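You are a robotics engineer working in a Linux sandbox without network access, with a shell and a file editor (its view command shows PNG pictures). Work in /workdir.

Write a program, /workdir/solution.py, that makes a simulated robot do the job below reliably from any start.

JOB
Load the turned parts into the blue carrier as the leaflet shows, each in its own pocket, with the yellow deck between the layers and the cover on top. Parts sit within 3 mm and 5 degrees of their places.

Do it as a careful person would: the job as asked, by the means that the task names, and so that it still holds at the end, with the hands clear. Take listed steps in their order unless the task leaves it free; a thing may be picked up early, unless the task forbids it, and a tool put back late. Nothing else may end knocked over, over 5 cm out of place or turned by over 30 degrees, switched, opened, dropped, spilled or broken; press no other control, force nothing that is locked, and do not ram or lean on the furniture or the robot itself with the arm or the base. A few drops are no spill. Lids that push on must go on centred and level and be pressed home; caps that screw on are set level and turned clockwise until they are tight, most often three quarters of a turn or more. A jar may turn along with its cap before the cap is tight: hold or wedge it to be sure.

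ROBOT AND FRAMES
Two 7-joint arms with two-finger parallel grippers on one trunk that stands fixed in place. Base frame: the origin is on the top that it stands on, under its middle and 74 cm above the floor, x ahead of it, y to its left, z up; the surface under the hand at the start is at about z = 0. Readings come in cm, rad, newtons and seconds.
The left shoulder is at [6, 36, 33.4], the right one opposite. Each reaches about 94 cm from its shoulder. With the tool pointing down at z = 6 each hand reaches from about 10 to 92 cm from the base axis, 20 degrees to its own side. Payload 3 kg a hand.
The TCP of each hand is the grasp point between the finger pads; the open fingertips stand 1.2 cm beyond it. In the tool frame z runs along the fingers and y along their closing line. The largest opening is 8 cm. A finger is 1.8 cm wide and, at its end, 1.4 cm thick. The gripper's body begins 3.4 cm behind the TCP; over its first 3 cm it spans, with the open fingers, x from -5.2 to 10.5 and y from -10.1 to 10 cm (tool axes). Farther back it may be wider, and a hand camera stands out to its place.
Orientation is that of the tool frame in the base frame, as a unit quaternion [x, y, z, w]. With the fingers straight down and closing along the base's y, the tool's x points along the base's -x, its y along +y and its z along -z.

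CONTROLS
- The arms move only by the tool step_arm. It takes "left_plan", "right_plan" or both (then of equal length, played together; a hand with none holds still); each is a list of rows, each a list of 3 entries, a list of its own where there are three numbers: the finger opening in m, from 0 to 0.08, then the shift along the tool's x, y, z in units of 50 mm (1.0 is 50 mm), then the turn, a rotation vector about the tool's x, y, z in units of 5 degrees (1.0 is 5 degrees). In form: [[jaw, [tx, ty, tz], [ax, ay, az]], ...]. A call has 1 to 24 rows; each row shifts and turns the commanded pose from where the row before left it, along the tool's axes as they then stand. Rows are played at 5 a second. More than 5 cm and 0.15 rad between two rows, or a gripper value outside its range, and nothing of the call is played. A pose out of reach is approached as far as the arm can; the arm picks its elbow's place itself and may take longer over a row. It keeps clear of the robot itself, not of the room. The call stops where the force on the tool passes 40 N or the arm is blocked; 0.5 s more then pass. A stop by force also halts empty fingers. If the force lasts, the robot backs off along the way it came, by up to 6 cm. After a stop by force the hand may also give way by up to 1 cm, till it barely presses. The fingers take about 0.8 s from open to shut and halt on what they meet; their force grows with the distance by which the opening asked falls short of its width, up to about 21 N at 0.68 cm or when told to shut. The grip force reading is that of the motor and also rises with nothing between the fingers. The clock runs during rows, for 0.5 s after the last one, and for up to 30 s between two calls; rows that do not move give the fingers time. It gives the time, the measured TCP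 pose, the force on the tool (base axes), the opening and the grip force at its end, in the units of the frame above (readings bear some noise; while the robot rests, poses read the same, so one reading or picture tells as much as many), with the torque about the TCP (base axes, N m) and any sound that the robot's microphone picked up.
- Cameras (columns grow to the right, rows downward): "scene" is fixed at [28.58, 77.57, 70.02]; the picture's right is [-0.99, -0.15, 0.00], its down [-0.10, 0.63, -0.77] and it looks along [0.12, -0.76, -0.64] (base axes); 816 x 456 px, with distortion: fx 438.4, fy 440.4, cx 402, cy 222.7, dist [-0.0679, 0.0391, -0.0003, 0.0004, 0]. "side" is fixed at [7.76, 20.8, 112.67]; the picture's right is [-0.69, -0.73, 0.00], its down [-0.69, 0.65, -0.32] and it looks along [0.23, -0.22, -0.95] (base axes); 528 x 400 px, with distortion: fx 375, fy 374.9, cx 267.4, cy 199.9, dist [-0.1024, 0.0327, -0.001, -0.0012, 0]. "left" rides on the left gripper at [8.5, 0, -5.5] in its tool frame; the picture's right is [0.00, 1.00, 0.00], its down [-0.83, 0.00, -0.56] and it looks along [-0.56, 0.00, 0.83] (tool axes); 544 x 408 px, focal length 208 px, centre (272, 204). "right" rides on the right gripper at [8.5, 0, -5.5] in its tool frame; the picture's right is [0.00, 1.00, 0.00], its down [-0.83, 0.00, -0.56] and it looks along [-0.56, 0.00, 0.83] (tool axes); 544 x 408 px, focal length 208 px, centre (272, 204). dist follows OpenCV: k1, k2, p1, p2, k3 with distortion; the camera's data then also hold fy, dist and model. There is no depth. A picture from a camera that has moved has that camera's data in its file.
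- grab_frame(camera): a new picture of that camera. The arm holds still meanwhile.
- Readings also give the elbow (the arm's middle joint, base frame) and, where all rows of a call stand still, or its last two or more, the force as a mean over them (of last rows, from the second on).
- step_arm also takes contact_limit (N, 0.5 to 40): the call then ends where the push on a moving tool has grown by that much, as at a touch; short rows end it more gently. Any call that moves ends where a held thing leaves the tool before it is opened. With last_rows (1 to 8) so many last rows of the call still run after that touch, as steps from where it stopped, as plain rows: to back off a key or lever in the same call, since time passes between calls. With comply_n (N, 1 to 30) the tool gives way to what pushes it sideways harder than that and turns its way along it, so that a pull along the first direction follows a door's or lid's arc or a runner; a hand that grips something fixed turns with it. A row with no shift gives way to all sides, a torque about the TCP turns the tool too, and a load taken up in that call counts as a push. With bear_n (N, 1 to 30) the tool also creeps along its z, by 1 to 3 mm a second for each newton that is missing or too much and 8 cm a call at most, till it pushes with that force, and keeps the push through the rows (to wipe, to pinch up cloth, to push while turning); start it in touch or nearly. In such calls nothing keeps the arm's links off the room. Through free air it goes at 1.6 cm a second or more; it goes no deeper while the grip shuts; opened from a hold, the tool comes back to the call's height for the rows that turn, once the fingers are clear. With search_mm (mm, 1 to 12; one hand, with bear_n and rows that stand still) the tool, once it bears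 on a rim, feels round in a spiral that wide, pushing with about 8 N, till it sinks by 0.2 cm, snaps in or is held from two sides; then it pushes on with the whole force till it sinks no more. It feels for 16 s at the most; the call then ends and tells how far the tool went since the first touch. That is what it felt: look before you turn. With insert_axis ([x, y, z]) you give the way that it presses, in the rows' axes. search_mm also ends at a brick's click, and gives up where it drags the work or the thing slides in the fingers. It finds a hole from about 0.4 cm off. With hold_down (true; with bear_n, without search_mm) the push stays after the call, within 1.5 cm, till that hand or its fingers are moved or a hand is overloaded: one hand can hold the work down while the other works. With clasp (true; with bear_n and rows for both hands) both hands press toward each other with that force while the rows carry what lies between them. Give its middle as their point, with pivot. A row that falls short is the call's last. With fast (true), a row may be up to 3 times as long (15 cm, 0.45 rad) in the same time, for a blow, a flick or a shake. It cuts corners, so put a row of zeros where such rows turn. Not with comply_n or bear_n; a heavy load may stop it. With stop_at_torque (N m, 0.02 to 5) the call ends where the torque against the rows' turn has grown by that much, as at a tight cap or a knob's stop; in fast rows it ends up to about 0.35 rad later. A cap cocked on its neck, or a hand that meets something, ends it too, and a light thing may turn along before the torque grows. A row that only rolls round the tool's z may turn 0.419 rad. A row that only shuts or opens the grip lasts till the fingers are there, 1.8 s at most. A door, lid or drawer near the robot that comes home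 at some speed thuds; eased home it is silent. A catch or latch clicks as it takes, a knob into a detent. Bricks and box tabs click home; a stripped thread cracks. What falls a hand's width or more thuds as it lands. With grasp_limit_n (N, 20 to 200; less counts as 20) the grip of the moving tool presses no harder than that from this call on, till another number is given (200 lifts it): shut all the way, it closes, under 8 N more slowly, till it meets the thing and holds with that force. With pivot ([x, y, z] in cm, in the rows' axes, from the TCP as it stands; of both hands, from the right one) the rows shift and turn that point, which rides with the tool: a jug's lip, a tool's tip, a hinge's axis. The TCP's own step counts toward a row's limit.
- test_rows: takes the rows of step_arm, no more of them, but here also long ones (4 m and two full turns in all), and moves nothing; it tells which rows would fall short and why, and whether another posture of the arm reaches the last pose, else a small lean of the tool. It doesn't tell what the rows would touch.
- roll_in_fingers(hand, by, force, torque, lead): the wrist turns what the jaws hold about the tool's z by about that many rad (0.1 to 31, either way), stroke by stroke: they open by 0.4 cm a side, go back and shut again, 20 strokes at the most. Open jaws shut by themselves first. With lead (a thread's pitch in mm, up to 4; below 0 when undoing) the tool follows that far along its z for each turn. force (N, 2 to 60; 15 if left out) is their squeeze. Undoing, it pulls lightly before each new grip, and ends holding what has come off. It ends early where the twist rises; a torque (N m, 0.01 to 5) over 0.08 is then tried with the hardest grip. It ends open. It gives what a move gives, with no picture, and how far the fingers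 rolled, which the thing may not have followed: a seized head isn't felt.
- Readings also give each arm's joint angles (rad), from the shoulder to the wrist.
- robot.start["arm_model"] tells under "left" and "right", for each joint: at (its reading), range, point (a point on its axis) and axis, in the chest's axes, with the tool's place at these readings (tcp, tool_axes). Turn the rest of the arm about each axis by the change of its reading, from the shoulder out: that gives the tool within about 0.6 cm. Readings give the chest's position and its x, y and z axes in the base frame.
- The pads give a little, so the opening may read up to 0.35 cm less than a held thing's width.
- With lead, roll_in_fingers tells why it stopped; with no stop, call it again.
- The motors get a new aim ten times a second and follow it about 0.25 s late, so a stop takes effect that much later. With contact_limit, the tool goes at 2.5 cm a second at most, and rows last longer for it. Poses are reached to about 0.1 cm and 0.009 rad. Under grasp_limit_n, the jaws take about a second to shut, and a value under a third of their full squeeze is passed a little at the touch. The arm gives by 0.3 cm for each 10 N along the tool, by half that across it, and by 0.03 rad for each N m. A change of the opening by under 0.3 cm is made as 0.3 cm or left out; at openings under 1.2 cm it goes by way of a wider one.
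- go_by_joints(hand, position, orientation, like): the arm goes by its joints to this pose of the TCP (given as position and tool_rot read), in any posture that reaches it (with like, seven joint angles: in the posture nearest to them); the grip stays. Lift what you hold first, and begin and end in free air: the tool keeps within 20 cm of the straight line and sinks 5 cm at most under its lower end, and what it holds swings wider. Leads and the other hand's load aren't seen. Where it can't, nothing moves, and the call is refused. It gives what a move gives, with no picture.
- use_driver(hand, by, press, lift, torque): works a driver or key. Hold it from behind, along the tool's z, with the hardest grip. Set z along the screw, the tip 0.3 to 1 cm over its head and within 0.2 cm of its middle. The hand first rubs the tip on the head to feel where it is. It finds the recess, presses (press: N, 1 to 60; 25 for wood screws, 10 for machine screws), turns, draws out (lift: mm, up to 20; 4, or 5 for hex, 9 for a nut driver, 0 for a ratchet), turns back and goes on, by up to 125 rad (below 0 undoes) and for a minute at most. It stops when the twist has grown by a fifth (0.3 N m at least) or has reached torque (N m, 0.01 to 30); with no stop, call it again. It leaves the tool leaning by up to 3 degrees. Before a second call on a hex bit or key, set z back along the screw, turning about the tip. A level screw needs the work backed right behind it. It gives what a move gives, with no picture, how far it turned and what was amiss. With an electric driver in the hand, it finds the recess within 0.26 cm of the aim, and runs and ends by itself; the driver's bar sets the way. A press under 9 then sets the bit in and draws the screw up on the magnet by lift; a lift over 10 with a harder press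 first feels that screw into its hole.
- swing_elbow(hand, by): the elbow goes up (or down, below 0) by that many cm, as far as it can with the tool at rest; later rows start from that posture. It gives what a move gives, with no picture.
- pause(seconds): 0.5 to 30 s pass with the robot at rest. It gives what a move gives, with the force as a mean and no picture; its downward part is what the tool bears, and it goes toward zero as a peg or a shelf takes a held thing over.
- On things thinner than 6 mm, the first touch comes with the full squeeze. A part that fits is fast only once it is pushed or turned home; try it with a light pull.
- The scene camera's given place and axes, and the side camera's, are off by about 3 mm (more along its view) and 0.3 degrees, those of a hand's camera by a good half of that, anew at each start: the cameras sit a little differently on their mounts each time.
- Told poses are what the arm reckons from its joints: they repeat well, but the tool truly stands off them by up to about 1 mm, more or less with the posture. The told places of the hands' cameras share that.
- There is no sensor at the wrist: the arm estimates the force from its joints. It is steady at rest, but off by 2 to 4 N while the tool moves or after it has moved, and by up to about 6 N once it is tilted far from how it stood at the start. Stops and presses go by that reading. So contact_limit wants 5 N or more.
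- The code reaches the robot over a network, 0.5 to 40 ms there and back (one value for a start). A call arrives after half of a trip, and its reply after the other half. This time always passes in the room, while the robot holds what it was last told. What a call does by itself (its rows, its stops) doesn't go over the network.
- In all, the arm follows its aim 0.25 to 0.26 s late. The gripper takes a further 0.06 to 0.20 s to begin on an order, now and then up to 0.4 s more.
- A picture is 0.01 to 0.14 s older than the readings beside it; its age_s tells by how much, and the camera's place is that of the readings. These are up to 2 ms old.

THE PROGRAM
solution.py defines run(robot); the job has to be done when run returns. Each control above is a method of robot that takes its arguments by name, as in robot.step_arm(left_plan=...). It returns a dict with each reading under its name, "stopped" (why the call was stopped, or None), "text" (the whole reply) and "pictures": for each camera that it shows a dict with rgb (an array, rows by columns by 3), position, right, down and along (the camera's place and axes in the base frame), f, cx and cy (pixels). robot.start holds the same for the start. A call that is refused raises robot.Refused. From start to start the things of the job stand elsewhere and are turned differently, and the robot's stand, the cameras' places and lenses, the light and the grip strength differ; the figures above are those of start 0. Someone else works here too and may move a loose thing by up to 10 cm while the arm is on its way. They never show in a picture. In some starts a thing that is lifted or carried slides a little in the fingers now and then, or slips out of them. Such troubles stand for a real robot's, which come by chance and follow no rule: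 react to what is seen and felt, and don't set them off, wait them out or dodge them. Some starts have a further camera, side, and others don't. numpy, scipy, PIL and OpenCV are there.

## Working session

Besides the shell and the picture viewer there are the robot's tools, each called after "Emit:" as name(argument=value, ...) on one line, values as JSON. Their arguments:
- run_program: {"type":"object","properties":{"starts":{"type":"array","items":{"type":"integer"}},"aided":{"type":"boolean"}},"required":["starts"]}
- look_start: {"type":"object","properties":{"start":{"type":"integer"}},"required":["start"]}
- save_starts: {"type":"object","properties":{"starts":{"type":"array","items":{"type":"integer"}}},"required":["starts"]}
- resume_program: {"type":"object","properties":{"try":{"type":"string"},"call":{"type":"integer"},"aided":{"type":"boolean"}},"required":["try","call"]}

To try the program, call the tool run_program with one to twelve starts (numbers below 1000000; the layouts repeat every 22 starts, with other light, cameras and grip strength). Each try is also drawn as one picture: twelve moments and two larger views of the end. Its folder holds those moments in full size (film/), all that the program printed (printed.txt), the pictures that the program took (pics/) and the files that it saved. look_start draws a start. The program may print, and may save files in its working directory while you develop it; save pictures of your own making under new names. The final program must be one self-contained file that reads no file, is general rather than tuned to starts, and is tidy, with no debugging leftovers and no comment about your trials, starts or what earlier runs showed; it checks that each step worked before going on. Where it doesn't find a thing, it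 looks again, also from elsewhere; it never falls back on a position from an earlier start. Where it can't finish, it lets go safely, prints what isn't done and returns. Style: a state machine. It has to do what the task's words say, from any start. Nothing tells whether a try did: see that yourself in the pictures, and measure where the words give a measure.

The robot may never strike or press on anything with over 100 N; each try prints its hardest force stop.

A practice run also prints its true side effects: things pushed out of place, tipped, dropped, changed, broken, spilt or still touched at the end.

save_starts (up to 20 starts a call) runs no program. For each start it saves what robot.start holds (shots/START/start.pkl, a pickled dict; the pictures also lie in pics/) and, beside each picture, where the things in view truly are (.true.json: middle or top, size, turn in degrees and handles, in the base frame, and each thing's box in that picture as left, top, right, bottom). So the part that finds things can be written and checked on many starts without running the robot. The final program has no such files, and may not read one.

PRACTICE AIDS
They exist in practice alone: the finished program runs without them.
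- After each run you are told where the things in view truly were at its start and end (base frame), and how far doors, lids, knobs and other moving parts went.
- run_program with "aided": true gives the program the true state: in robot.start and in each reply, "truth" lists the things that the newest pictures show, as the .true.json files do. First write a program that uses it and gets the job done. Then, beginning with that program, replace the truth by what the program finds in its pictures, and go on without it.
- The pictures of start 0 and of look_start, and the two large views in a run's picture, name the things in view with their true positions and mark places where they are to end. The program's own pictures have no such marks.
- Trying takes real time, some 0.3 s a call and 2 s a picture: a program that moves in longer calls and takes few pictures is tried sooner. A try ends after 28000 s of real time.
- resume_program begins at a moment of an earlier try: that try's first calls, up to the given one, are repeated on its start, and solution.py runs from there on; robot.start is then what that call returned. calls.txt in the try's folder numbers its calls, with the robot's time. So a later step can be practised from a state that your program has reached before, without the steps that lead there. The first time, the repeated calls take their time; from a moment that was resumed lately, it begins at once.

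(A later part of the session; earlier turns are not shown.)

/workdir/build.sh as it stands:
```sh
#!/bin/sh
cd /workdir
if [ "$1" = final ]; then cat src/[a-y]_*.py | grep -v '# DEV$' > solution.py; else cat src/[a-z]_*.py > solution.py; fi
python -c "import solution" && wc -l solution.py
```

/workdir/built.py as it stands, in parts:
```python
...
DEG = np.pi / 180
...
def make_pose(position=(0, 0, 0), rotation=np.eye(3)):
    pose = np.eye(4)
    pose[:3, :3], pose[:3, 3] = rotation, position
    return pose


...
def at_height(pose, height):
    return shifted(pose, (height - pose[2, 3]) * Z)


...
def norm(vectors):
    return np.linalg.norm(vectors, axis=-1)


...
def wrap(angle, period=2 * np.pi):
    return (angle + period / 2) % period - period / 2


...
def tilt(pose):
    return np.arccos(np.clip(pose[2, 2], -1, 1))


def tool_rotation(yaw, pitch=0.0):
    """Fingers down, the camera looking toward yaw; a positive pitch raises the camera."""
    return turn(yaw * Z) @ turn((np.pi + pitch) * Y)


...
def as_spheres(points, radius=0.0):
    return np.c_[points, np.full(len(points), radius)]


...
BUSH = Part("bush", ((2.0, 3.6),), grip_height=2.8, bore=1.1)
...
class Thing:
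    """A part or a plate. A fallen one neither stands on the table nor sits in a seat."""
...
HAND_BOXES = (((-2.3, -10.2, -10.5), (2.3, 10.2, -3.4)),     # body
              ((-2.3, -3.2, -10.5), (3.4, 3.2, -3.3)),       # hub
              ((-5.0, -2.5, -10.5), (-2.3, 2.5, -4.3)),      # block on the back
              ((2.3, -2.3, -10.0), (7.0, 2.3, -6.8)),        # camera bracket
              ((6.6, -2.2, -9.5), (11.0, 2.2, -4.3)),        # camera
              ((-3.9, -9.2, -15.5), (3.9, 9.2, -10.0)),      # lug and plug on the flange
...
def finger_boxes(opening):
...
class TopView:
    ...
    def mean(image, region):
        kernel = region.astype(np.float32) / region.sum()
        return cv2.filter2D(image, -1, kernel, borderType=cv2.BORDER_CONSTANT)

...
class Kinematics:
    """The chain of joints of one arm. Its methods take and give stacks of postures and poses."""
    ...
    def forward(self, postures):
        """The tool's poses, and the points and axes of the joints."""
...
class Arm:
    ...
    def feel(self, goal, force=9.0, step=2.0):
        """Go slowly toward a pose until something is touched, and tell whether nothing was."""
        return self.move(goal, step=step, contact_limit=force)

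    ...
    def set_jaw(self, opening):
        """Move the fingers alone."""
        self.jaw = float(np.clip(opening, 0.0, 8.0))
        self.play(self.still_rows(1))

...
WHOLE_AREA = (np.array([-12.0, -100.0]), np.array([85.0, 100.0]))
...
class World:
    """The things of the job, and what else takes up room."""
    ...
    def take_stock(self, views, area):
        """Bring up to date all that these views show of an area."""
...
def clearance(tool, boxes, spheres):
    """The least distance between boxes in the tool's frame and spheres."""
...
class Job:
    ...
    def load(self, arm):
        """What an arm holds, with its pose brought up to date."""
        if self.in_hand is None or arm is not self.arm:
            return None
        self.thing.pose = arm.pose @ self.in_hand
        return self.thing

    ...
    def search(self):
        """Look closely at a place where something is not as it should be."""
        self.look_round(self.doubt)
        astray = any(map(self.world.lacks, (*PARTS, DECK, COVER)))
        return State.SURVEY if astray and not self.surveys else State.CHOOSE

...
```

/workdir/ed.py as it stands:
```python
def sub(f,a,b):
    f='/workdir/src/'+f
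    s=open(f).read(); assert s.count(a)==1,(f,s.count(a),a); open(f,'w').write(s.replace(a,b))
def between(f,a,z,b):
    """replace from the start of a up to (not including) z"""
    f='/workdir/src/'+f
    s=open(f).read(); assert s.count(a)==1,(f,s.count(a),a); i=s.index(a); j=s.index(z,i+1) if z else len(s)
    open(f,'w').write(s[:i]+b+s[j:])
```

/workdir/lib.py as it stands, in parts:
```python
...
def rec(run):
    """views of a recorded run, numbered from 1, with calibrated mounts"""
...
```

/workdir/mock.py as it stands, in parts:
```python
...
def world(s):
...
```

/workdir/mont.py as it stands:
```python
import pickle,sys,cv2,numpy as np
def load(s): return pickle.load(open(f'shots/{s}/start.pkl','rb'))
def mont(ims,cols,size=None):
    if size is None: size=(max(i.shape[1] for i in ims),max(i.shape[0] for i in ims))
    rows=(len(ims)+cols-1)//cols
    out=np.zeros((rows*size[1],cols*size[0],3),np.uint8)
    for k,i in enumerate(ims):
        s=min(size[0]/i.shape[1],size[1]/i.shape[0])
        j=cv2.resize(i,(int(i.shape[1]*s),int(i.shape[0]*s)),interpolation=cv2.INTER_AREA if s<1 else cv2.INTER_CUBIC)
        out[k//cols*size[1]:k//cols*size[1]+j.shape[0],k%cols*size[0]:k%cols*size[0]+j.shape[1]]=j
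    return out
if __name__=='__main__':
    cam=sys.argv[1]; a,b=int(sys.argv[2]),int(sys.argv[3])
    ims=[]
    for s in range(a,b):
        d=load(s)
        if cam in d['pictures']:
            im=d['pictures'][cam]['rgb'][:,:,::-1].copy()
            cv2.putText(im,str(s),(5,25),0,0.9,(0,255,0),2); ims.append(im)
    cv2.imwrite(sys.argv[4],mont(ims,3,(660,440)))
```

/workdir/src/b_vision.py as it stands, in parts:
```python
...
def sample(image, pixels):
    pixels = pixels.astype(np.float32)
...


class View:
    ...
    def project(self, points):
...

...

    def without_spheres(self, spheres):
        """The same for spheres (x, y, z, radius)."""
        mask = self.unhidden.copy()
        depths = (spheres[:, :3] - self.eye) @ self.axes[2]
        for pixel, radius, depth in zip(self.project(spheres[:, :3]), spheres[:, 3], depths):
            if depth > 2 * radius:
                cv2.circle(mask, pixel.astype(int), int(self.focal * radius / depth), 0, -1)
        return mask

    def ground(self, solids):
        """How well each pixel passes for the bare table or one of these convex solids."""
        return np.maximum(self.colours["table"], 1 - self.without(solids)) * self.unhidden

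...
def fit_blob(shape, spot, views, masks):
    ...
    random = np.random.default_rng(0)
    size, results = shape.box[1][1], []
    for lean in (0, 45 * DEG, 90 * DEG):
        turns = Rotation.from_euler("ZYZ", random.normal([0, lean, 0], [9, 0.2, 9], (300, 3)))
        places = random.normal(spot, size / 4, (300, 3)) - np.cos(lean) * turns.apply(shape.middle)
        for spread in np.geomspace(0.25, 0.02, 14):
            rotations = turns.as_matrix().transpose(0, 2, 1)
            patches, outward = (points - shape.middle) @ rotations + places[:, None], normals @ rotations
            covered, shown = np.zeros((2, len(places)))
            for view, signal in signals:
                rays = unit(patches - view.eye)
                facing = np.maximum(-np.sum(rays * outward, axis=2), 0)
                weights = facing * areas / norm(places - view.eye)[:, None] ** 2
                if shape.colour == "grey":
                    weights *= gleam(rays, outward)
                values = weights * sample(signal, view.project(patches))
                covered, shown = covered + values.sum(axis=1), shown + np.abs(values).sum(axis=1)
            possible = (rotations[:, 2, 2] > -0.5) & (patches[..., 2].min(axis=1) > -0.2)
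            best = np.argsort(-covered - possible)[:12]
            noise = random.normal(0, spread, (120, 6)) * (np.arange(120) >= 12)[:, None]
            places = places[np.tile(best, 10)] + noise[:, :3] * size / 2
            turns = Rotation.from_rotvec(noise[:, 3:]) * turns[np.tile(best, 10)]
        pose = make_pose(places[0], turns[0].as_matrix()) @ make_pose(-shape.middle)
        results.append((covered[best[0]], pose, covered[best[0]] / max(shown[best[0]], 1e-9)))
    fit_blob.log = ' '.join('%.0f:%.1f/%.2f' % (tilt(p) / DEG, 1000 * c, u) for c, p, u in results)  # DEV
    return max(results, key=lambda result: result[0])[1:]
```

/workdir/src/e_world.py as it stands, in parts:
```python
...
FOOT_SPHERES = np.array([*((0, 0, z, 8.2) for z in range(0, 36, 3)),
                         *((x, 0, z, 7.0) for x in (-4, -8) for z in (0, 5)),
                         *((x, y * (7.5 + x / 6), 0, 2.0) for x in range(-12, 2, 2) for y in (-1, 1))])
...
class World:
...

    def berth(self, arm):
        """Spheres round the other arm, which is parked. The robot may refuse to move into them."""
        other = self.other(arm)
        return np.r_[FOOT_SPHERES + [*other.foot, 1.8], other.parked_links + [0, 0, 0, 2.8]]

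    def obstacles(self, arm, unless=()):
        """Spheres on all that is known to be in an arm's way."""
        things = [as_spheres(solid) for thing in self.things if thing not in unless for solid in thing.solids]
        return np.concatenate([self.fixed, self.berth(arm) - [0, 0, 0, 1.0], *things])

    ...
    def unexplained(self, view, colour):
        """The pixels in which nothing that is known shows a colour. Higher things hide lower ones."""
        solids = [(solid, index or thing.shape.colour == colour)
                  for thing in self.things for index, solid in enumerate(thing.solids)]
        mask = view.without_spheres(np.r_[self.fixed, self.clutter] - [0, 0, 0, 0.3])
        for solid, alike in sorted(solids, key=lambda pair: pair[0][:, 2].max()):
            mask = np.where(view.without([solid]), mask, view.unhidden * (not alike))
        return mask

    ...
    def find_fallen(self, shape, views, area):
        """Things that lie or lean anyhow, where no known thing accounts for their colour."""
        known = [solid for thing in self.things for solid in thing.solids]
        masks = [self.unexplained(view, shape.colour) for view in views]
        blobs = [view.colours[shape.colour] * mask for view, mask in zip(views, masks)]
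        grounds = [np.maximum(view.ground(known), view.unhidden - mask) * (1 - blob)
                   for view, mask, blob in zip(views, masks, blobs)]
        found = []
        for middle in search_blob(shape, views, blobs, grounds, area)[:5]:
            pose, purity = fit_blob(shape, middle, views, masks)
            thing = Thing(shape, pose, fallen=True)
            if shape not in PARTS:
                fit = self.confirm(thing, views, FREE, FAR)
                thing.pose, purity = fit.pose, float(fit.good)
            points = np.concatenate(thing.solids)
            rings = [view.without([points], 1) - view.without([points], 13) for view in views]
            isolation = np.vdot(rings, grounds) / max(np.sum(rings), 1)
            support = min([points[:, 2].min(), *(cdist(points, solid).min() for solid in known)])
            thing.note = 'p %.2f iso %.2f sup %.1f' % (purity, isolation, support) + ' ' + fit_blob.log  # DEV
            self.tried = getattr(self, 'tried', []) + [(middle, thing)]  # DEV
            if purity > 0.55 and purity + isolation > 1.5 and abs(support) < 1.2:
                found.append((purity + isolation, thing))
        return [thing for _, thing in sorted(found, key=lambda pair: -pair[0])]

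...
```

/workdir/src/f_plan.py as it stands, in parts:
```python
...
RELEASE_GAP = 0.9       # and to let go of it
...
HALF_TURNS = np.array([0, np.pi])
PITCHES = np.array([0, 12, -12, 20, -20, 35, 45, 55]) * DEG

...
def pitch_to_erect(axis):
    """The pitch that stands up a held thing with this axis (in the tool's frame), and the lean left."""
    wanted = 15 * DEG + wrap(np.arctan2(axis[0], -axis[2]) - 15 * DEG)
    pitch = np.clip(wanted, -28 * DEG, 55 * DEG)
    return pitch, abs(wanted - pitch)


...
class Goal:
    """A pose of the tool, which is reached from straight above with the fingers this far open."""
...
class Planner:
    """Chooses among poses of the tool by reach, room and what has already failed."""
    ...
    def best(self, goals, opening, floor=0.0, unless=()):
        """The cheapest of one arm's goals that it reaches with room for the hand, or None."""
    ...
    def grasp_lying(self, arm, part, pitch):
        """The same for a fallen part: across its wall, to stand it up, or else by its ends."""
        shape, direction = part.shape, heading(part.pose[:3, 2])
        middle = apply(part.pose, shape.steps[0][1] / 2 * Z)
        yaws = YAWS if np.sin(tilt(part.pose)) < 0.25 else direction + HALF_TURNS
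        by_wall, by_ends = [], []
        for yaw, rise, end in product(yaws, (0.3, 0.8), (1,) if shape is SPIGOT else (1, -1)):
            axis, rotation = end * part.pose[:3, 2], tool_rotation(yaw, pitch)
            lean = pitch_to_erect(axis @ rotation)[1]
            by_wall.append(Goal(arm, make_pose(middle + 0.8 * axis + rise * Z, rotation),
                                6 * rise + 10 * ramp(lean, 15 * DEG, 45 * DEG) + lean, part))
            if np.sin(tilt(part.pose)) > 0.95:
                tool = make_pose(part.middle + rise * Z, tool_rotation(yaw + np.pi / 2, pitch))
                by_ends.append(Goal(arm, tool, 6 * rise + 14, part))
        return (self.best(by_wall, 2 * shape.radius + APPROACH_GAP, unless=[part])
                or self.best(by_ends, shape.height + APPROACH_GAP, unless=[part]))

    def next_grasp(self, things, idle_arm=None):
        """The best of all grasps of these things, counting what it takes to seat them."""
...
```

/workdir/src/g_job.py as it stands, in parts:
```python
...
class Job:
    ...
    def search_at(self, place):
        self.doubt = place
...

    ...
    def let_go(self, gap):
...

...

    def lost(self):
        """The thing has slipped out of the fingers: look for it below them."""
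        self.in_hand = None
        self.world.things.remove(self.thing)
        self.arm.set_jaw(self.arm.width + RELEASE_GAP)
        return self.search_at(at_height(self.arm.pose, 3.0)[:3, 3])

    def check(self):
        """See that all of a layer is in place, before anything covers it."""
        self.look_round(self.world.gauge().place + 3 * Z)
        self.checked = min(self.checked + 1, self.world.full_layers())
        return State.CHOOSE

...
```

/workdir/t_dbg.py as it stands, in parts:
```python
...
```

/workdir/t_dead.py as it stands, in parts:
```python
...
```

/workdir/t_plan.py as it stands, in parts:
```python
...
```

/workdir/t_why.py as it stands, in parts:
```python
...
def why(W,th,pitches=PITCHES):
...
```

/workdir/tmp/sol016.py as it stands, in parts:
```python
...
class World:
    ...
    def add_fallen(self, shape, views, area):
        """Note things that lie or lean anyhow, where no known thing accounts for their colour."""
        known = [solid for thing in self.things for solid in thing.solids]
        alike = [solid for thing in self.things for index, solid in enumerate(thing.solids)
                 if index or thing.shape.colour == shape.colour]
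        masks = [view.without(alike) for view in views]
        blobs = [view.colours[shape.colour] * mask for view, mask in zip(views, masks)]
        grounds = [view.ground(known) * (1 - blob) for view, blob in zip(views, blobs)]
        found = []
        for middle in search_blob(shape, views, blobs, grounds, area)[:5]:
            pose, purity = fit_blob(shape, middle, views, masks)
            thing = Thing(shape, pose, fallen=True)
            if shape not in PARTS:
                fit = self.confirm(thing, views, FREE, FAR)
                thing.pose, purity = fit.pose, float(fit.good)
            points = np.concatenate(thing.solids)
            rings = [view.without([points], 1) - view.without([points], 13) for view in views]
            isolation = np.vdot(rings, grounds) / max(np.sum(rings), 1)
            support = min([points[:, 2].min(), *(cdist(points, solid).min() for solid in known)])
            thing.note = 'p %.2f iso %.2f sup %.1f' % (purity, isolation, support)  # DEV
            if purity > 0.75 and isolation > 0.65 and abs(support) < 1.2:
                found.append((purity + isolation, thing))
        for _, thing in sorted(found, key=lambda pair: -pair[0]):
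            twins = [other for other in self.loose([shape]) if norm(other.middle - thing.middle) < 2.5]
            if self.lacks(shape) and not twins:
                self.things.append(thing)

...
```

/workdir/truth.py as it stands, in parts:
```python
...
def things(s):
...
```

```bash
cd /workdir && grep -n -A7 -m2 'pitch 55' runs/018_start161/log.txt | cut -c1-200; grep -n -A5 -m2 'pitch 55' runs/018_start169/log.txt | cut -c1-200; grep -n -B8 -A3 -m1 'LOST' runs/018_start169/log.txt | cut -c1-200; grep -n -B3 -A6 -m1 'BAD' runs/018_start169/log.txt | cut -c1-200
```

```text
13:  > left bush [17.75 27.7   3.19] yaw -83 pitch 55 cost 8.8 [1.15 9.98] [ 1.02 -0.39  0.04  2.96 -0.3   1.5  -0.22] cpu 7.7
14-APPROACH t=80 call 58 pic 13
15-   fit#14 bush 48 48 1.00  d [-0.02 -0.01  0.  ] [ 0.   -0.    0.01] true-err [ 0.03 -0.01  0.01] tilt 0
16-GRASP t=112 call 65 pic 14
17-CHOOSE t=115 call 67 pic 14
18:  > left bush [17.73 27.69  3.2 ] yaw -82 pitch 55 cost 11.3 [1.15 9.96] [ 1.02 -0.39  0.04  2.96 -0.3   1.5  -0.22] cpu 7.1
19-APPROACH t=115 call 67 pic 14
20-   fit#15 bush 48 48 1.00  d [-0.   -0.02  0.  ] [ 0. -0.  0.] true-err [ 0.03 -0.02  0.02] tilt 0
21-GRASP t=132 call 71 pic 15
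22-CHOOSE t=135 call 73 pic 15
23-  > left spacer [41.7  54.07  3.81] yaw 7 pitch -0 cost 0.4 [ 4.12 10.79] [-0.47 -0.19  0.    2.71 -0.    0.63 -0.34] cpu 7.0
24-APPROACH t=135 call 73 pic 15
25-   fit#16 spacer 48 46 0.96  d [ 0.01 -0.02  0.  ] [-0.   -0.01 -0.03] true-err [0.01 0.05 0.01] tilt 0
374:  > left bush [ 9.37 25.09  2.54] yaw -72 pitch 55 cost 28.7 [0.45 4.69] [ 1.26 -0.39 -0.    2.96  0.01  1.54  0.01] cpu 1.9
375-APPROACH t=960 call 558 pic 121
376-GRASP t=980 call 565 pic 122
377-CHOOSE t=982 call 567 pic 122
378:  > left bush [ 9.37 25.09  2.54] yaw -72 pitch 55 cost 31.2 [0.45 4.69] [ 1.26 -0.39 -0.    2.96  0.01  1.54  0.01] cpu 2.0
379-APPROACH t=982 call 567 pic 122
380-GRASP t=988 call 571 pic 123
381-CHOOSE t=990 call 573 pic 123
382-  > left bush [ 9.37 25.09  2.54] yaw -72 pitch 55 cost 35.2 [0.45 4.69] [ 1.26 -0.39 -0.    2.96  0.01  1.54  0.01] cpu 2.1
383-APPROACH t=990 call 573 pic 123
184-CHOOSE t=400 call 232 pic 49
185-  > right bush [29.25 16.86  2.8 ] yaw -233 pitch -0 cost 0.1 [ 2.73 18.02] [ 1.16  0.27  0.    2.11  0.    0.77 -1.07] cpu 2.7
186-APPROACH t=400 call 232 pic 49
187-   fit#50 bush 48 48 1.00  d [0.06 0.13 0.02] [0.01 0.   0.01] true-err [-0.09  0.19  0.02] tilt 0
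188-GRASP t=410 call 236 pic 50
189-   feel right [29.31 16.99  2.8 ] True miss [-0.06  0.09  0.09] [-0.   -0.   -0.12] w 5.8 F [-0.3, -0.5, 1.7]
190-   fit#51 bush 48 48 1.00  d [ 0.02 -0.09  0.  ] [-0. -0.  0.] true-err [-0.08  0.1   0.02] tilt 0
191-   width 3.37 in_hand [0.15 0.   2.88]
192:LOST t=420 call 243 pic 51
193-SEARCH t=422 call 244 pic 51
194-   fallen bush [ 7.54 24.3   1.97] [ 0.9   0.43 -0.05] true-err [-0.24 -0.02 -0.02] tilt 90
195-   15 cover(50.2,-24.7) deck*(31.5,-10.0) carrier(31.5,-10.0) spacer*(35.5,-2.8) spacer*(27.5,-10.0) bush(10.3,-21.6) spigot(19.6,-44.3) spacer*(27.5,-2.8) bush(45.7,27.5) spacer*(35.5,-10.0) spig
339-ALIGN t=734 call 423 pic 86
340-   feel right [27.46 -2.84 11.59] True miss [-0.01  0.08  0.05] [-0.04  0.06 -0.  ] w 3.95 F [0.2, -0.4, 2.0]
341-   held#87 bush d [ 0.02 -0.01 -0.  ] [0. 0. 0.] true-err [-0.04 -0.04  0.04] tilt 0
342:   fit#87 deck 19 19 1.00 BAD d [ 0.02  0.13 -0.06] [-0.02  0.05 -0.11] true-err [-0.04  0.12 -0.05] tilt 0
343-   bias right bush -0 0.06 0.03 0.04 0.04 0.05 0.02
344-INSERT t=740 call 426 pic 87
345-   feel right [27.44 -2.83 10.69] True miss [ 0.01  0.1  -0.02] [-0.04  0.06 -0.  ] w 3.95 F [-0.8, -0.7, 0.6]
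346-   feel right [27.44 -2.83  9.79] True miss [-0.01 -0.02 -0.  ] [-0.04  0.06 -0.  ] w 3.95 F [0.0, -0.8, 0.7]
347-   stop step_arm ['contact_limit'] stopped in row 5 (right hand): the force on the tool changed by as much as was asked; the commanded pose now l
348-   feel right [27.44 -2.83  9.09] False miss [0.02 0.05 0.4 ] [ 0.02 -0.04 -0.  ] w 3.95 F [-0.6, -0.4, 2.4]
```

```bash
cd /workdir && export OMP_NUM_THREADS=1 OPENBLAS_NUM_THREADS=1 && python - <<'E'
from lib import *
for r,ns,h in (('018_start161',range(62,67),'left'),('018_start169',range(562,567),'left'),('018_start169',range(238,244),'right')):
    start,calls=pickle.load(open(f'runs/{r}/rec.pkl','rb'))
    for i in ns:
        n,k,c=calls[i]
        if n=='grab_frame' or isinstance(c,str): continue
        t=c['text'].split('\n'); t=[l for l in t if not l.startswith(('left_','right_','clock','chest'))]
        print(i,n,len(k.get(h+'_plan',[])),c[h+'_position'],c[h+'_width'],c[h+'_joint angles'],t)
print({k:v for k,v in start['arm_model']['left'].items() if k in('point','at')})
E
```

```text
62 go_by_joints 0 [17.75, 27.73, 19.01] 5.8 [0.99, -0.393, 0.072, 2.96, -0.293, 1.491, -0.225] []
63 pause 0 [17.75, 27.74, 19.0] 5.8 [0.99, -0.387, 0.073, 2.958, -0.293, 1.492, -0.223] []
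65 step_arm 4 [17.79, 27.68, 15.17] 5.8 [0.97, -0.234, 0.077, 2.964, -0.319, 1.34, -0.171] ["left hand out of reach, approached as far as the arm can: row 2 (row 2: the arm would meet the robot's body; short by 1.6 cm and 0.0 rad)", "left joints allow a turn about the tool's z of: [0.175, -2.269]"]
66 step_arm 2 [17.74, 27.71, 19.04] 5.8 [0.981, -0.391, 0.084, 2.958, -0.291, 1.491, -0.229] ["left joints allow a turn about the tool's z of: [3.665, -2.443]"]
562 go_by_joints 0 [41.95, 33.73, 27.01] 5.4 [-0.031, -0.099, 0.091, 2.32, 0.01, 1.531, -0.003] []
563 go_by_joints 0 [9.31, 25.09, 19.01] 5.4 [1.227, -0.394, 0.04, 2.958, 0.017, 1.539, -0.003] []
564 pause 0 [9.34, 25.09, 19.0] 5.4 [1.225, -0.393, 0.038, 2.958, 0.017, 1.539, -0.003] []
566 step_arm 4 [9.36, 25.11, 15.29] 5.4 [1.218, -0.248, 0.047, 2.971, 0.017, 1.382, -0.002] ["left hand out of reach, approached as far as the arm can: row 2 (row 2: the arm would meet the robot's body; short by 2.0 cm and 0.0 rad)", "left joints allow a turn about the tool's z of: [3.665, -2.094]"]
238 pause 0 [29.25, 17.08, 2.9] 5.8 [1.121, 0.613, 0.033, 2.077, -0.045, 0.452, -1.035] []
240 step_arm 1 [29.25, 17.08, 2.9] 3.89 [1.122, 0.613, 0.033, 2.077, -0.045, 0.452, -1.035] ["right joints allow a turn about the tool's z of: [3.665, -3.142]"]
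241 step_arm 3 [29.25, 16.99, 4.88] 3.89 [1.115, 0.564, 0.038, 2.093, -0.045, 0.485, -1.035] ["right joints allow a turn about the tool's z of: [3.665, -3.142]"]
242 step_arm 5 [29.25, 16.96, 19.11] 3.37 [1.077, 0.271, 0.082, 2.101, -0.033, 0.77, -1.045] ["right joints allow a turn about the tool's z of: [3.316, -3.142]"]
243 step_arm 1 [29.28, 16.97, 19.02] 4.28 [1.077, 0.274, 0.082, 2.101, -0.033, 0.768, -1.045] ["right joints allow a turn about the tool's z of: [3.316, -3.142]", 'heard: thud']
{'at': [0.00576, -0.24365, 0.06336, 2.41571, 0.02007, 0.97145, 0.0548], 'point': [[6.0, 36.0, 0.0], [6.0, 36.0, 0.0], [-1.62, 36.04, 30.67], [6.37, 35.48, 32.66], [42.62, 33.26, 17.72], [42.62, 33.26, 17.72], [51.39, 32.75, 7.0]]}
```

```bash
cd /workdir && export OMP_NUM_THREADS=1 OPENBLAS_NUM_THREADS=1 && python - <<'E'
from lib import *
import re,collections
J=[];C=collections.Counter()
for f in sorted(glob.glob('runs/01[2-8]*/rec.pkl')):
    start,calls=pickle.load(open(f,'rb'))
    for n,k,c in calls:
        if n in('grab_frame','test_rows') or isinstance(c,str): continue
        for h in('left','right'):
            J.append(c[h+'_joint angles'])
            m=re.search(h+r" hand out of reach.*?\(row \d+: ([^;]*)",c['text'])
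            if m: C[(f[5:8]+f[-11:-8],m[1],h,tuple(np.round(c[h+'_position']).astype(int).tolist()),tuple(np.round(c[h+'_joint angles'],1)[[1,3,5]].tolist()))]+=1
J=np.array(J); print(np.unique(J[:,3])[-14:])
for k,v in list(C.items())[:25]: print(v,*k)
E
```

```text
[3.011 3.012 3.014 3.016 3.018 3.019 3.021 3.023 3.025 3.026 3.028 3.03  3.032 3.033]
2 013100 the arm would meet the other arm left (20, -20, 21) (0.3, 1.9, 1.1)
1 013100 the arm is stretched left (30, -17, 20) (1.2, 0.5, 2.4)
1 013100 the arm is stretched left (30, -17, 15) (1.3, 0.4, 2.4)
2 013100 the arm would meet the other arm right (14, 15, 18) (0.3, 2.1, 1.1)
1 013103 the arm would meet the other arm right (15, 3, 20) (0.4, 2.0, 1.8)
2 013rt4 the arm is stretched right (27, 21, 19) (1.2, 0.6, 2.3)
1 015120 the arm would meet the other arm right (24, 23, 20) (0.4, 1.9, 1.0)
1 015129 the arm would meet the robot's body right (14, -26, 16) (-0.3, 3.0, 1.4)
2 016135 the arm would meet the robot's body right (18, -47, 19) (-1.0, 3.0, 1.6)
1 016135 the arm would meet the other arm left (23, -18, 31) (0.1, 2.1, 1.0)
1 016135 the arm would meet the other arm left (21, -19, 19) (0.3, 2.1, 0.8)
1 016137 the arm would meet the other arm left (21, -27, 19) (0.4, 1.9, 0.7)
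1 016139 the arm would meet the robot's body right (35, -22, 19) (-0.7, 3.0, 0.5)
2 016139 the arm would meet the robot's body left (31, 33, 19) (-1.2, 3.0, 1.4)
2 016146 the arm would meet the other arm left (16, -18, 19) (0.3, 2.1, 0.9)
1 016146 the arm would meet the other arm right (12, 21, 19) (0.2, 2.2, 0.7)
2 016146 the arm would meet the other arm right (12, 21, 19) (0.2, 2.1, 0.7)
1 016147 the arm would meet the other arm right (18, 11, 19) (0.3, 2.1, 1.3)
1 017159 the arm would meet the other arm right (14, 21, 19) (0.3, 2.1, 0.7)
1 017159 the arm would meet the other arm right (17, 20, 26) (0.2, 2.0, 1.1)
1 017159 the arm would meet the other arm right (14, 16, 19) (0.3, 2.1, 1.1)
16 017161 the arm would meet the other arm right (22, 19, 33) (0.2, 1.8, 1.3)
5 017161 the arm would meet the other arm right (22, 19, 34) (0.2, 1.8, 1.3)
2 018161 the arm would meet the robot's body left (18, 28, 15) (-0.2, 3.0, 1.3)
8 018169 the arm would meet the robot's body left (9, 25, 15) (-0.2, 3.0, 1.4)
```

```bash
cd /workdir && export OMP_NUM_THREADS=1 OPENBLAS_NUM_THREADS=1 && cat > t_self.py <<'E'
from lib import *
import re,os
if not os.path.exists('tmp/post.pkl'):
    J=[]
    for f in sorted(glob.glob('runs/01[2-9]*/rec.pkl')):
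        start,calls=pickle.load(open(f,'rb'))
        for n,k,c in calls:
            if n in('grab_frame','test_rows') or isinstance(c,str): continue
            for h in('left','right'):
                J.append((h,"robot's body" in c['text'] and h+' hand out' in c['text'],tuple(c[h+'_joint angles']),c[h+'_width'],f[5:8]+f[-11:-8]))
    pickle.dump((start,list(set(J))),open('tmp/post.pkl','wb'))
start,J=pickle.load(open('tmp/post.pkl','rb')); K={h:Kinematics(start,h) for h in('left','right')}
def feats(h,q,w):
    k=K[h]; (T,),(P,),(A,)=k.forward(np.array(q)); foot=k.shoulder*[1,1,0]
    col=as_spheres(np.linspace(foot,k.shoulder,34)); cap=as_spheres(np.linspace(P[1]-6*A[1],P[1]+6*A[1],13)); up=as_spheres(np.linspace(P[1],P[2],30))
    return [clearance(T,b,S) for S in(col,cap,up) for b in(finger_boxes(w),HAND_BOXES[:1],HAND_BOXES[4:5],HAND_BOXES[5:])]+[norm(P[5]-P[1]),norm((T[:3,3]-foot)[:2]),T[2,3]]
for h,b,q,w,r in J:
    if b: print(r,np.round(q,2),np.round(feats(h,q,w),1))
F=np.array([feats(h,q,w) for h,b,q,w,r in J if q[3]>2.8]); print('min',F.min(0).round(1))
E
python t_self.py | sort | uniq | sed 's/  */ /g'
```

```text
015129 [ 1.31 -0.3 0.04 2.99 -0.29 1.38 -0.17] [10. 10.8 9.8 15.3 19.3 16.6 10.6 16.5 19.3 17.3 11.4 17.4 22.8 13.3 16.1]
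016135 [-1.69 -1.01 0.91 3.03 0.72 1.59 -0.26] [13.1 13.5 9. 15.2 16.6 14.9 6.3 12.9 18.6 16.9 10.3 15.6 21.4 16.2 19. ]
016135 [-1.7 -1.01 0.91 3.03 0.72 1.59 -0.26] [13.3 13.5 9. 15.2 16.7 14.9 6.3 12.9 18.8 16.9 10.4 15.6 21.4 16.2 18.9]
016139 [ 1.09 -0.74 -1. 3.03 -1.06 0.54 -2.72] [ inf inf inf inf 29.6 24.5 33. 19.3 inf inf inf inf 21.4 32.4 19. ]
016139 [-0.77 -1.24 1.11 3.03 1.08 1.35 -0.01] [20.7 17.4 16.8 16.7 20.6 16.1 12.2 14.3 23.5 18.2 17.4 16.9 21.4 24.9 19. ]
016139 [-0.77 -1.24 1.11 3.03 1.08 1.35 -0.01] [21.2 17.4 16.8 16.7 20.9 16.1 12.2 14.3 23.9 18.2 17.4 16.9 21.4 24.9 19. ]
018161 [ 0.96 -0.23 0.09 2.96 -0.32 1.34 -0.17] [10.4 11.3 10.9 15.9 20.3 17.6 12.2 17.4 20.3 18.3 12.8 18.4 23.6 14.4 15.2]
018161 [ 0.97 -0.23 0.08 2.96 -0.32 1.34 -0.17] [10.5 11.3 10.9 15.9 20.3 17.7 12.1 17.4 20.3 18.3 12.9 18.4 23.6 14.5 15.2]
018169 [ 1.2 -0.25 0.07 2.97 0.02 1.38 -0.01] [10.2 12.9 8.7 16.9 20.3 19. 10.8 18.7 20.6 19.2 10.9 19. 23.4 11.4 15.3]
018169 [ 1.21 -0.25 0.06 2.97 0.02 1.38 -0. ] [10.2 12.9 8.7 16.9 20.4 19.1 10.8 18.8 20.6 19.2 10.9 19. 23.4 11.4 15.3]
018169 [ 1.22 -0.25 0.04 2.97 0.01 1.38 -0. ] [10.2 12.9 8.7 16.9 20.4 19.1 10.8 18.8 20.6 19.2 10.9 19. 23.4 11.4 15.3]
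018169 [ 1.22 -0.25 0.04 2.97 0.02 1.38 -0. ] [10.2 12.8 8.6 16.9 20.4 19.1 10.8 18.8 20.6 19.2 10.8 18.9 23.3 11.4 15.3]
018169 [ 1.22 -0.25 0.04 2.97 0.02 1.38 -0. ] [10.2 12.9 8.7 16.9 20.4 19.1 10.8 18.8 20.6 19.2 10.9 18.9 23.4 11.4 15.3]
018169 [ 1.22 -0.25 0.04 2.97 0.02 1.38 -0. ] [10.2 12.9 8.7 16.9 20.4 19.1 10.9 18.8 20.6 19.2 10.9 19. 23.4 11.4 15.3]
018169 [ 1.22 -0.25 0.04 2.97 0.02 1.38 -0. ] [10.3 12.9 8.7 17. 20.4 19.1 10.8 18.8 20.6 19.2 10.9 18.9 23.4 11.5 15.3]
018169 [ 1.22 -0.25 0.04 2.97 0.02 1.38 -0. ] [10.3 12.9 8.7 17. 20.4 19.1 10.9 18.9 20.6 19.2 10.9 19. 23.4 11.5 15.3]
018169 [ 1.22 -0.25 0.04 2.97 0.02 1.38 -0. ] [10.3 12.9 8.7 17. 20.4 19.2 10.9 18.9 20.6 19.3 10.9 19. 23.4 11.5 15.3]
018169 [ 1.22 -0.25 0.04 2.97 0.02 1.38 -0.01] [10.2 12.9 8.6 16.9 20.4 19.1 10.8 18.8 20.6 19.2 10.9 18.9 23.3 11.4 15.3]
018169 [ 1.22 -0.25 0.04 2.97 0.02 1.38 -0.01] [10.3 12.9 8.7 17. 20.4 19.1 10.9 18.8 20.6 19.2 10.9 19. 23.4 11.5 15.3]
018169 [ 1.22 -0.25 0.05 2.97 0.02 1.38 -0. ] [10.2 12.9 8.7 17. 20.4 19.1 10.9 18.8 20.6 19.2 10.9 19. 23.4 11.4 15.3]
min [ 9.9 9.4 8.5 13.9 16.6 14.1 6.3 12.9 17. 14.2 9. 15. 21.4 11.3 2.7]
```

```bash
cd /workdir && export OMP_NUM_THREADS=1 OPENBLAS_NUM_THREADS=1 && python t_dbg.py 018_start169:51,77,88,96 | cut -c1-300; cp -r src tmp/src_masks; python - <<'E'
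from ed import *
between('b_vision.py','    def without_spheres','    def ground(','')
sub('e_world.py','''        mask = view.without_spheres(np.r_[self.fixed, self.clutter] - [0, 0, 0, 0.3])
''','''        mask = view.unhidden
''')
sub('e_world.py','''        grounds = [np.maximum(view.ground(known), view.unhidden - mask) * (1 - blob)
                   for view, mask, blob in zip(views, masks, blobs)]
''','''        grounds = [view.ground(known) * (1 - blob) for view, blob in zip(views, blobs)]
''')
E
python t_dbg.py 018_start169:51,77,88,96 | cut -c1-300
```

```text
169 se#51 | [([9.5, 25.0, 2.0], 90)] | [ 9. 24.  2.]->[ 9.2 25.1  1.9] t93 p 0.95 iso 0.98 sup -0.2 18:3.7/0.95 81:5.8/0.93 93:5.8/0.95
169 se#77 | [([9.4, 25.1, 1.9], 90)]
169 su#88 | [([9.4, 25.1, 1.9], 90)] | [10. 26.  2.]->[ 9.7 24.7  3.1] t86 p 1.00 iso 0.94 sup 1.0 15:3.8/0.98 56:3.9/1.00 86:6.6/1.00
169 se#96 | [([9.4, 25.1, 1.9], 90)] | [ 9. 25.  4.]->[ 9.1 25.4  2.5] t63 p 0.94 iso 0.87 sup -0.1 3:13.7/0.96 63:21.0/0.94 69:21.0/0.92
169 se#51 | [([9.5, 25.0, 2.0], 90)] | [10. 24.  4.]->[10.4 26.   4.8] t44 p 0.98 iso 0.21 sup 2.1 66:13.6/0.97 119:14.5/0.98 44:15.0/0.98
169 se#77 | [([9.4, 25.1, 1.9], 90)]
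169 su#88 | [([9.4, 25.1, 1.9], 90)] | [ 9. 26.  2.]->[ 8.4 25.4  4.2] t60 p 0.98 iso 0.33 sup 1.6 61:7.2/0.98 118:8.9/1.00 60:9.1/0.98
169 se#96 | [([9.4, 25.1, 1.9], 90)] | [ 9. 25.  4.]->[ 9.1 25.3  2.7] t112 p 0.94 iso 0.58 sup 0.2 6:17.1/0.90 110:27.7/0.92 112:27.9/0.94
```

View /workdir/tmp/a.png

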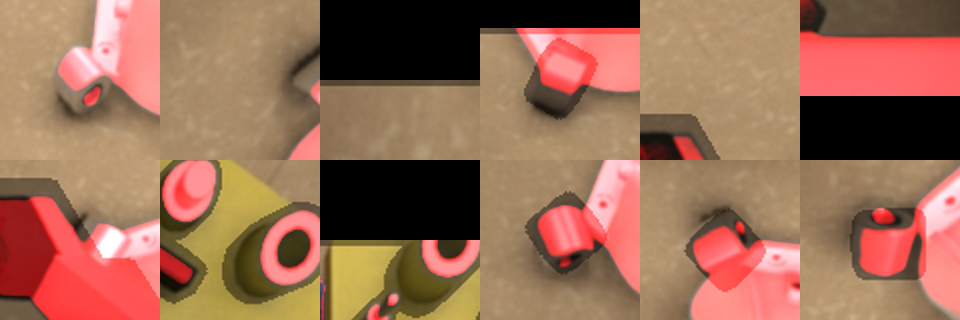

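```bash
cd /workdir && export OMP_NUM_THREADS=1 OPENBLAS_NUM_THREADS=1 && cp tmp/src_masks/*.py src/ && python - <<'E'
from ed import *
sub('e_world.py','np.maximum(view.ground(known), view.unhidden - mask)','np.maximum(view.ground(known), 0.7 * (view.unhidden - mask))')
sub('b_vision.py','''            covered, shown = np.zeros((2, len(places)))
''','''            covered, shown, whole = np.zeros((3, len(places)))
''')
sub('b_vision.py','''                values = weights * sample(signal, view.project(patches))
                covered, shown = covered + values.sum(axis=1), shown + np.abs(values).sum(axis=1)
''','''                pixels = view.project(patches)
                values = weights * sample(signal, pixels)
                covered += values.sum(axis=1)
                shown += np.abs(values).sum(axis=1)
                whole += np.sum(weights * sample(view.unhidden, pixels), axis=1)
''')
sub('b_vision.py','''        results.append((covered[best[0]], pose, covered[best[0]] / max(shown[best[0]], 1e-9)))
''','''        purity = covered / (np.maximum(shown, whole / 2) + 1e-9)
        results.append((covered[best[0]], pose, purity[best[0]]))
''')
between('e_world.py','    def berth(self, arm):','    def obstacles','''    def berth(self, arm):
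        """Spheres round an arm's foot and the other, parked arm. The robot may refuse to enter them."""
        other = self.other(arm)
        return np.r_[FOOT_SPHERES[:3] + [*arm.foot, 2.6], FOOT_SPHERES + [*other.foot, 1.8],
                     other.parked_links + [0, 0, 0, 2.8]]

''')
sub('f_plan.py','''            by_wall.append(Goal(arm, make_pose(middle + 0.8 * axis + rise * Z, rotation),
''','''            by_wall.append(Goal(arm, make_pose(middle + 0.8 * axis, rotation) @ make_pose(-rise * Z),
''')
sub('f_plan.py','''tool = make_pose(part.middle + rise * Z, tool_rotation(yaw + np.pi / 2, pitch))''','''tool = make_pose(part.middle, tool_rotation(yaw + np.pi / 2, pitch)) @ make_pose(-rise * Z)''')
between('g_job.py','    def lost(self):','    def check(self):','''    def lost(self):
        """The thing has slipped. If it still hangs in the fingers, lower it; then look for it."""
        arm = self.arm
        arm.set_jaw(0.0)
        if arm.width > 1.0:
            arm.feel(at_height(arm.aim, 2.0))
        self.let_go(RELEASE_GAP)
        self.world.things.remove(self.thing)
        return self.search_at(at_height(arm.pose, 3.0)[:3, 3])

''')
E
python t_dbg.py 018_start169:51,88,96 017_start154:27,30 | cut -c1-300 & python t_rec.py 016_start133:152,171 016_start146:63 016_start150:78,108 | cut -c1-300; wait; python t_plan.py 018_start169:51,88,96,107,118
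```

```text
133 su#152 15 ok spigot t81/85 d0.8 p 0.77 iso 0.99 sup 0.2 10:10.2/0.46 110:13.9/0.60 85:17.7/0.77
133 su#171 15 ok spigot t81/82 d0.8 p 0.80 iso 1.00 sup 0.1 6:11.0/0.53 87:18.4/0.80 82:18.4/0.80
146 se#63 15 !spacer[8.4, 8.2, 2.4]t90 fallen->none; ok spacer t0/3 d0.1 p 1.00 iso 0.97 sup 0.2 3:58.6/1.00 4:58.1/1.00 85:54.3/0.87; !ghost spacer[11.  8.  5.] p 0.67 iso 0.90 sup 0.8 25:12.1/0.67 35:10.0/0.46 111:12.0/0.56
150 su#78 15 ok bush t0/3 d0.3 p 0.94 iso 0.98 sup 0.1 2:20.6/0.94 3:20.6/0.94 79:8.3/0.26
150 su#108 15 ok bush t0/4 d0.3 p 0.97 iso 1.00 sup 0.2 1:13.5/0.95 5:13.5/0.97 109:7.9/0.43
169 se#51 | [([9.5, 25.0, 2.0], 90)] | [ 9. 24.  2.]->[ 9.2 25.1  1.9] t93 p 0.94 iso 0.88 sup -0.2 18:3.7/0.82 81:5.8/0.90 93:5.8/0.94
169 su#88 | [([9.4, 25.1, 1.9], 90)] | [10. 26.  2.]->[ 9.7 24.7  3.1] t86 p 1.00 iso 0.85 sup 1.0 15:3.8/0.98 56:3.9/1.00 86:6.6/1.00
169 se#96 | [([9.4, 25.1, 1.9], 90)] | [ 9. 25.  4.]->[ 9.2 25.4  2.5] t116 p 0.93 iso 0.77 sup -0.1 3:13.7/0.96 116:21.0/0.93 114:20.7/0.94
154 se#27 | [([57.9, -4.0, 2.4], 90)]
154 su#30 | [([57.9, -4.0, 2.4], 90)] | [58. -4.  4.]->[58.9 -4.2  3.7] t59 p 0.95 iso 0.76 sup 0.4 31:14.5/0.86 53:17.1/0.86 59:18.0/0.95
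169 se#51 bush [ 9.2 25.1  1.9] t93: left pitch 55 open 5.4 cost 37.5 gap -0.4 lean 0 -> [35.  17.5  2.5] 2s
169 su#88 bush [ 9.7 24.7  3.1] t86: left pitch 55 open 5.4 cost 35.0 gap -0.5 lean 0 -> [34.6 17.2  2.3] 1s
169 se#96 bush [ 9.2 25.4  2.5] t116:  0s
169 se#107 bush [ 9.2 25.1  2. ] t82: left pitch 55 open 5.4 cost 37.8 gap -0.5 lean 0 -> [34.9 17.5  2.7] 1s
169 se#118 bush [ 9.4 25.2  2.3] t84: left pitch 55 open 5.4 cost 35.0 gap -0.5 lean 0 -> [34.6 17.2  2.4] 1s
```

```bash
cd /workdir && export OMP_NUM_THREADS=1 OPENBLAS_NUM_THREADS=1 && python - <<'E'
from ed import *
sub('f_plan.py','np.sin(tilt(part.pose)) > 0.95','np.sin(tilt(part.pose)) > 0.85')
E
python t_dead.py 10; python t_dead.py 20 | sed -n 3,8p; python - <<'E'
from t_why import *
V,arms,calls=rec('017_start161'); W=World(arms); W.take_stock(V[1:9],WHOLE_AREA)
th=Thing(BUSH,make_pose([17.7,27.7,0])); W.things=[t for t in W.things if norm(t.place-[15,20.7,0])>2]
why(W,th); g=Planner(W).next_grasp([th]); print(g and (g.arm.name,g.cost,g.gap,g.posture))
E
```

```text
 30 l l l l l l l l l l                
 27 l l l l l l l l l l                
 24 l l l l l l l l l L                
 21 l l l l l l l l l ? r r r r r r r r
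 18 l l l l l l       # l r r r r r r r
 15 l l l l             l l r r r r r l
 12 l l l                 l r r r r r l
  9 l l l                 l l r r r r r
  6 l l l                 L r r r r r  
  3 l l l                 # L R R r R  
  0 l l l                 # # ? ? R    
    5 5 5 4 4 4 3 3 3 2 2 2 2 1 1 1 8 5
 24 l l l l l l l                      
 21 l l l l l l L # # # R r r r r r r r
 18 l l l l l l       L l r r r r r r r
 15 l l l l             l l r r r r r l
 12 l l l                 l r r r r r l
  9 l l l                 l l r r r r r
left | 0 | 0 | 0
left | 12 | 0 | 0
left | -12 | 0 | 0
left | 20 | 0 | 0
left | -20 | 0 | 0
left | 35 | 0 | 0
left | 45 | 15 | 8 | 0.0 hand-carrier[32. 10.] -8 0.92 hand-fixed | 0.0 hand-carrier[32. 10.] -15 0.93 hand-fixed
left | 55 | 24 | 15 | 1.11 hand-carrier[32. 10.] -83 1.94 hand-bush[18. 13.] | 1.06 hand-carrier[32. 10.] -90 1.72 hand-fixed
right | 0 | 44 | 43 | -5.71 hand-olinks 135 -1.39 link-olinks | -5.74 hand-olinks 142 -1.39 link-olinks
right | 12 | 45 | 44 | -4.94 hand-olinks -83 -1.87 hand-ofoot | -4.97 hand-olinks 0 -3.63 hand-ofoot
right | -12 | 42 | 41 | -2.95 hand-olinks 135 -0.3 link-olinks | -2.98 hand-olinks 142 -0.59 link-olinks
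right | 20 | 47 | 45 | -4.21 hand-olinks -98 -3.72 hand-ofoot | -4.37 hand-olinks 15 -4.21 link-olinks
right | -20 | 41 | 41 | -1.6 hand-olinks 135 -0.72 link-olinks | -1.63 hand-olinks 142 -1.18 link-olinks
right | 35 | 45 | 45 | -3.98 hand-olinks 22 -3.48 link-olinks | -4.15 hand-olinks -105 -3.94 hand-ofoot
right | 45 | 32 | 32 | -3.51 hand-olinks 30 -2.63 hand-ofoot | -3.73 hand-olinks 22 -1.34 hand-ofoot
right | 55 | 28 | 28 | -3.1 hand-olinks -45 0.0 hand-carrier[32. 10.] | -3.12 hand-olinks -38 0.0 hand-carrier[32. 10.]
('left', np.float64(17.439765981105545), np.float64(-0.09989427117107397), array([ 0.956, -0.36 ,  0.035,  2.932, -0.254,  1.504, -0.181]))
```

```bash
cd /workdir && export OMP_NUM_THREADS=1 OPENBLAS_NUM_THREADS=1 && python - <<'E'
from ed import *
sub('f_plan.py','PITCHES = np.array([0, 12, -12, 20, -20, 35, 45, 55]) * DEG','PITCHES = np.array([0, 12, -12, 20, -20, 35, 45, 55, -28]) * DEG')
sub('f_plan.py','''    wanted = 15 * DEG + wrap(np.arctan2(axis[0], -axis[2]) - 15 * DEG)
    pitch = np.clip(wanted, -28 * DEG, 55 * DEG)
''','''    wanted = PITCHES.mean() + wrap(np.arctan2(axis[0], -axis[2]) - PITCHES.mean())
    pitch = np.clip(wanted, PITCHES.min(), PITCHES.max())
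''')
E
python t_dead.py 10 | sed -n 3,11p; python t_dead.py 20 | sed -n 3,6p; ./build.sh
```

```text
 24 l l l l l l l l l L                
 21 l l l l l l l l l ? r r r r r r r r
 18 l l l l l l       # l r r r r r r r
 15 l l l l             l l r r r r r l
 12 l l l                 l r r r r r l
  9 l l l                 l l r r r r r
  6 l l l                 L r r r r r  
  3 l l l                 ? L R R r R  
  0 l l l                 # # ? ? R    
 24 l l l l l l l                      
 21 l l l l l l L # # # R r r r r r r r
 18 l l l l l l       L l r r r r r r r
 15 l l l l             l l r r r r r l
1896 solution.py
```

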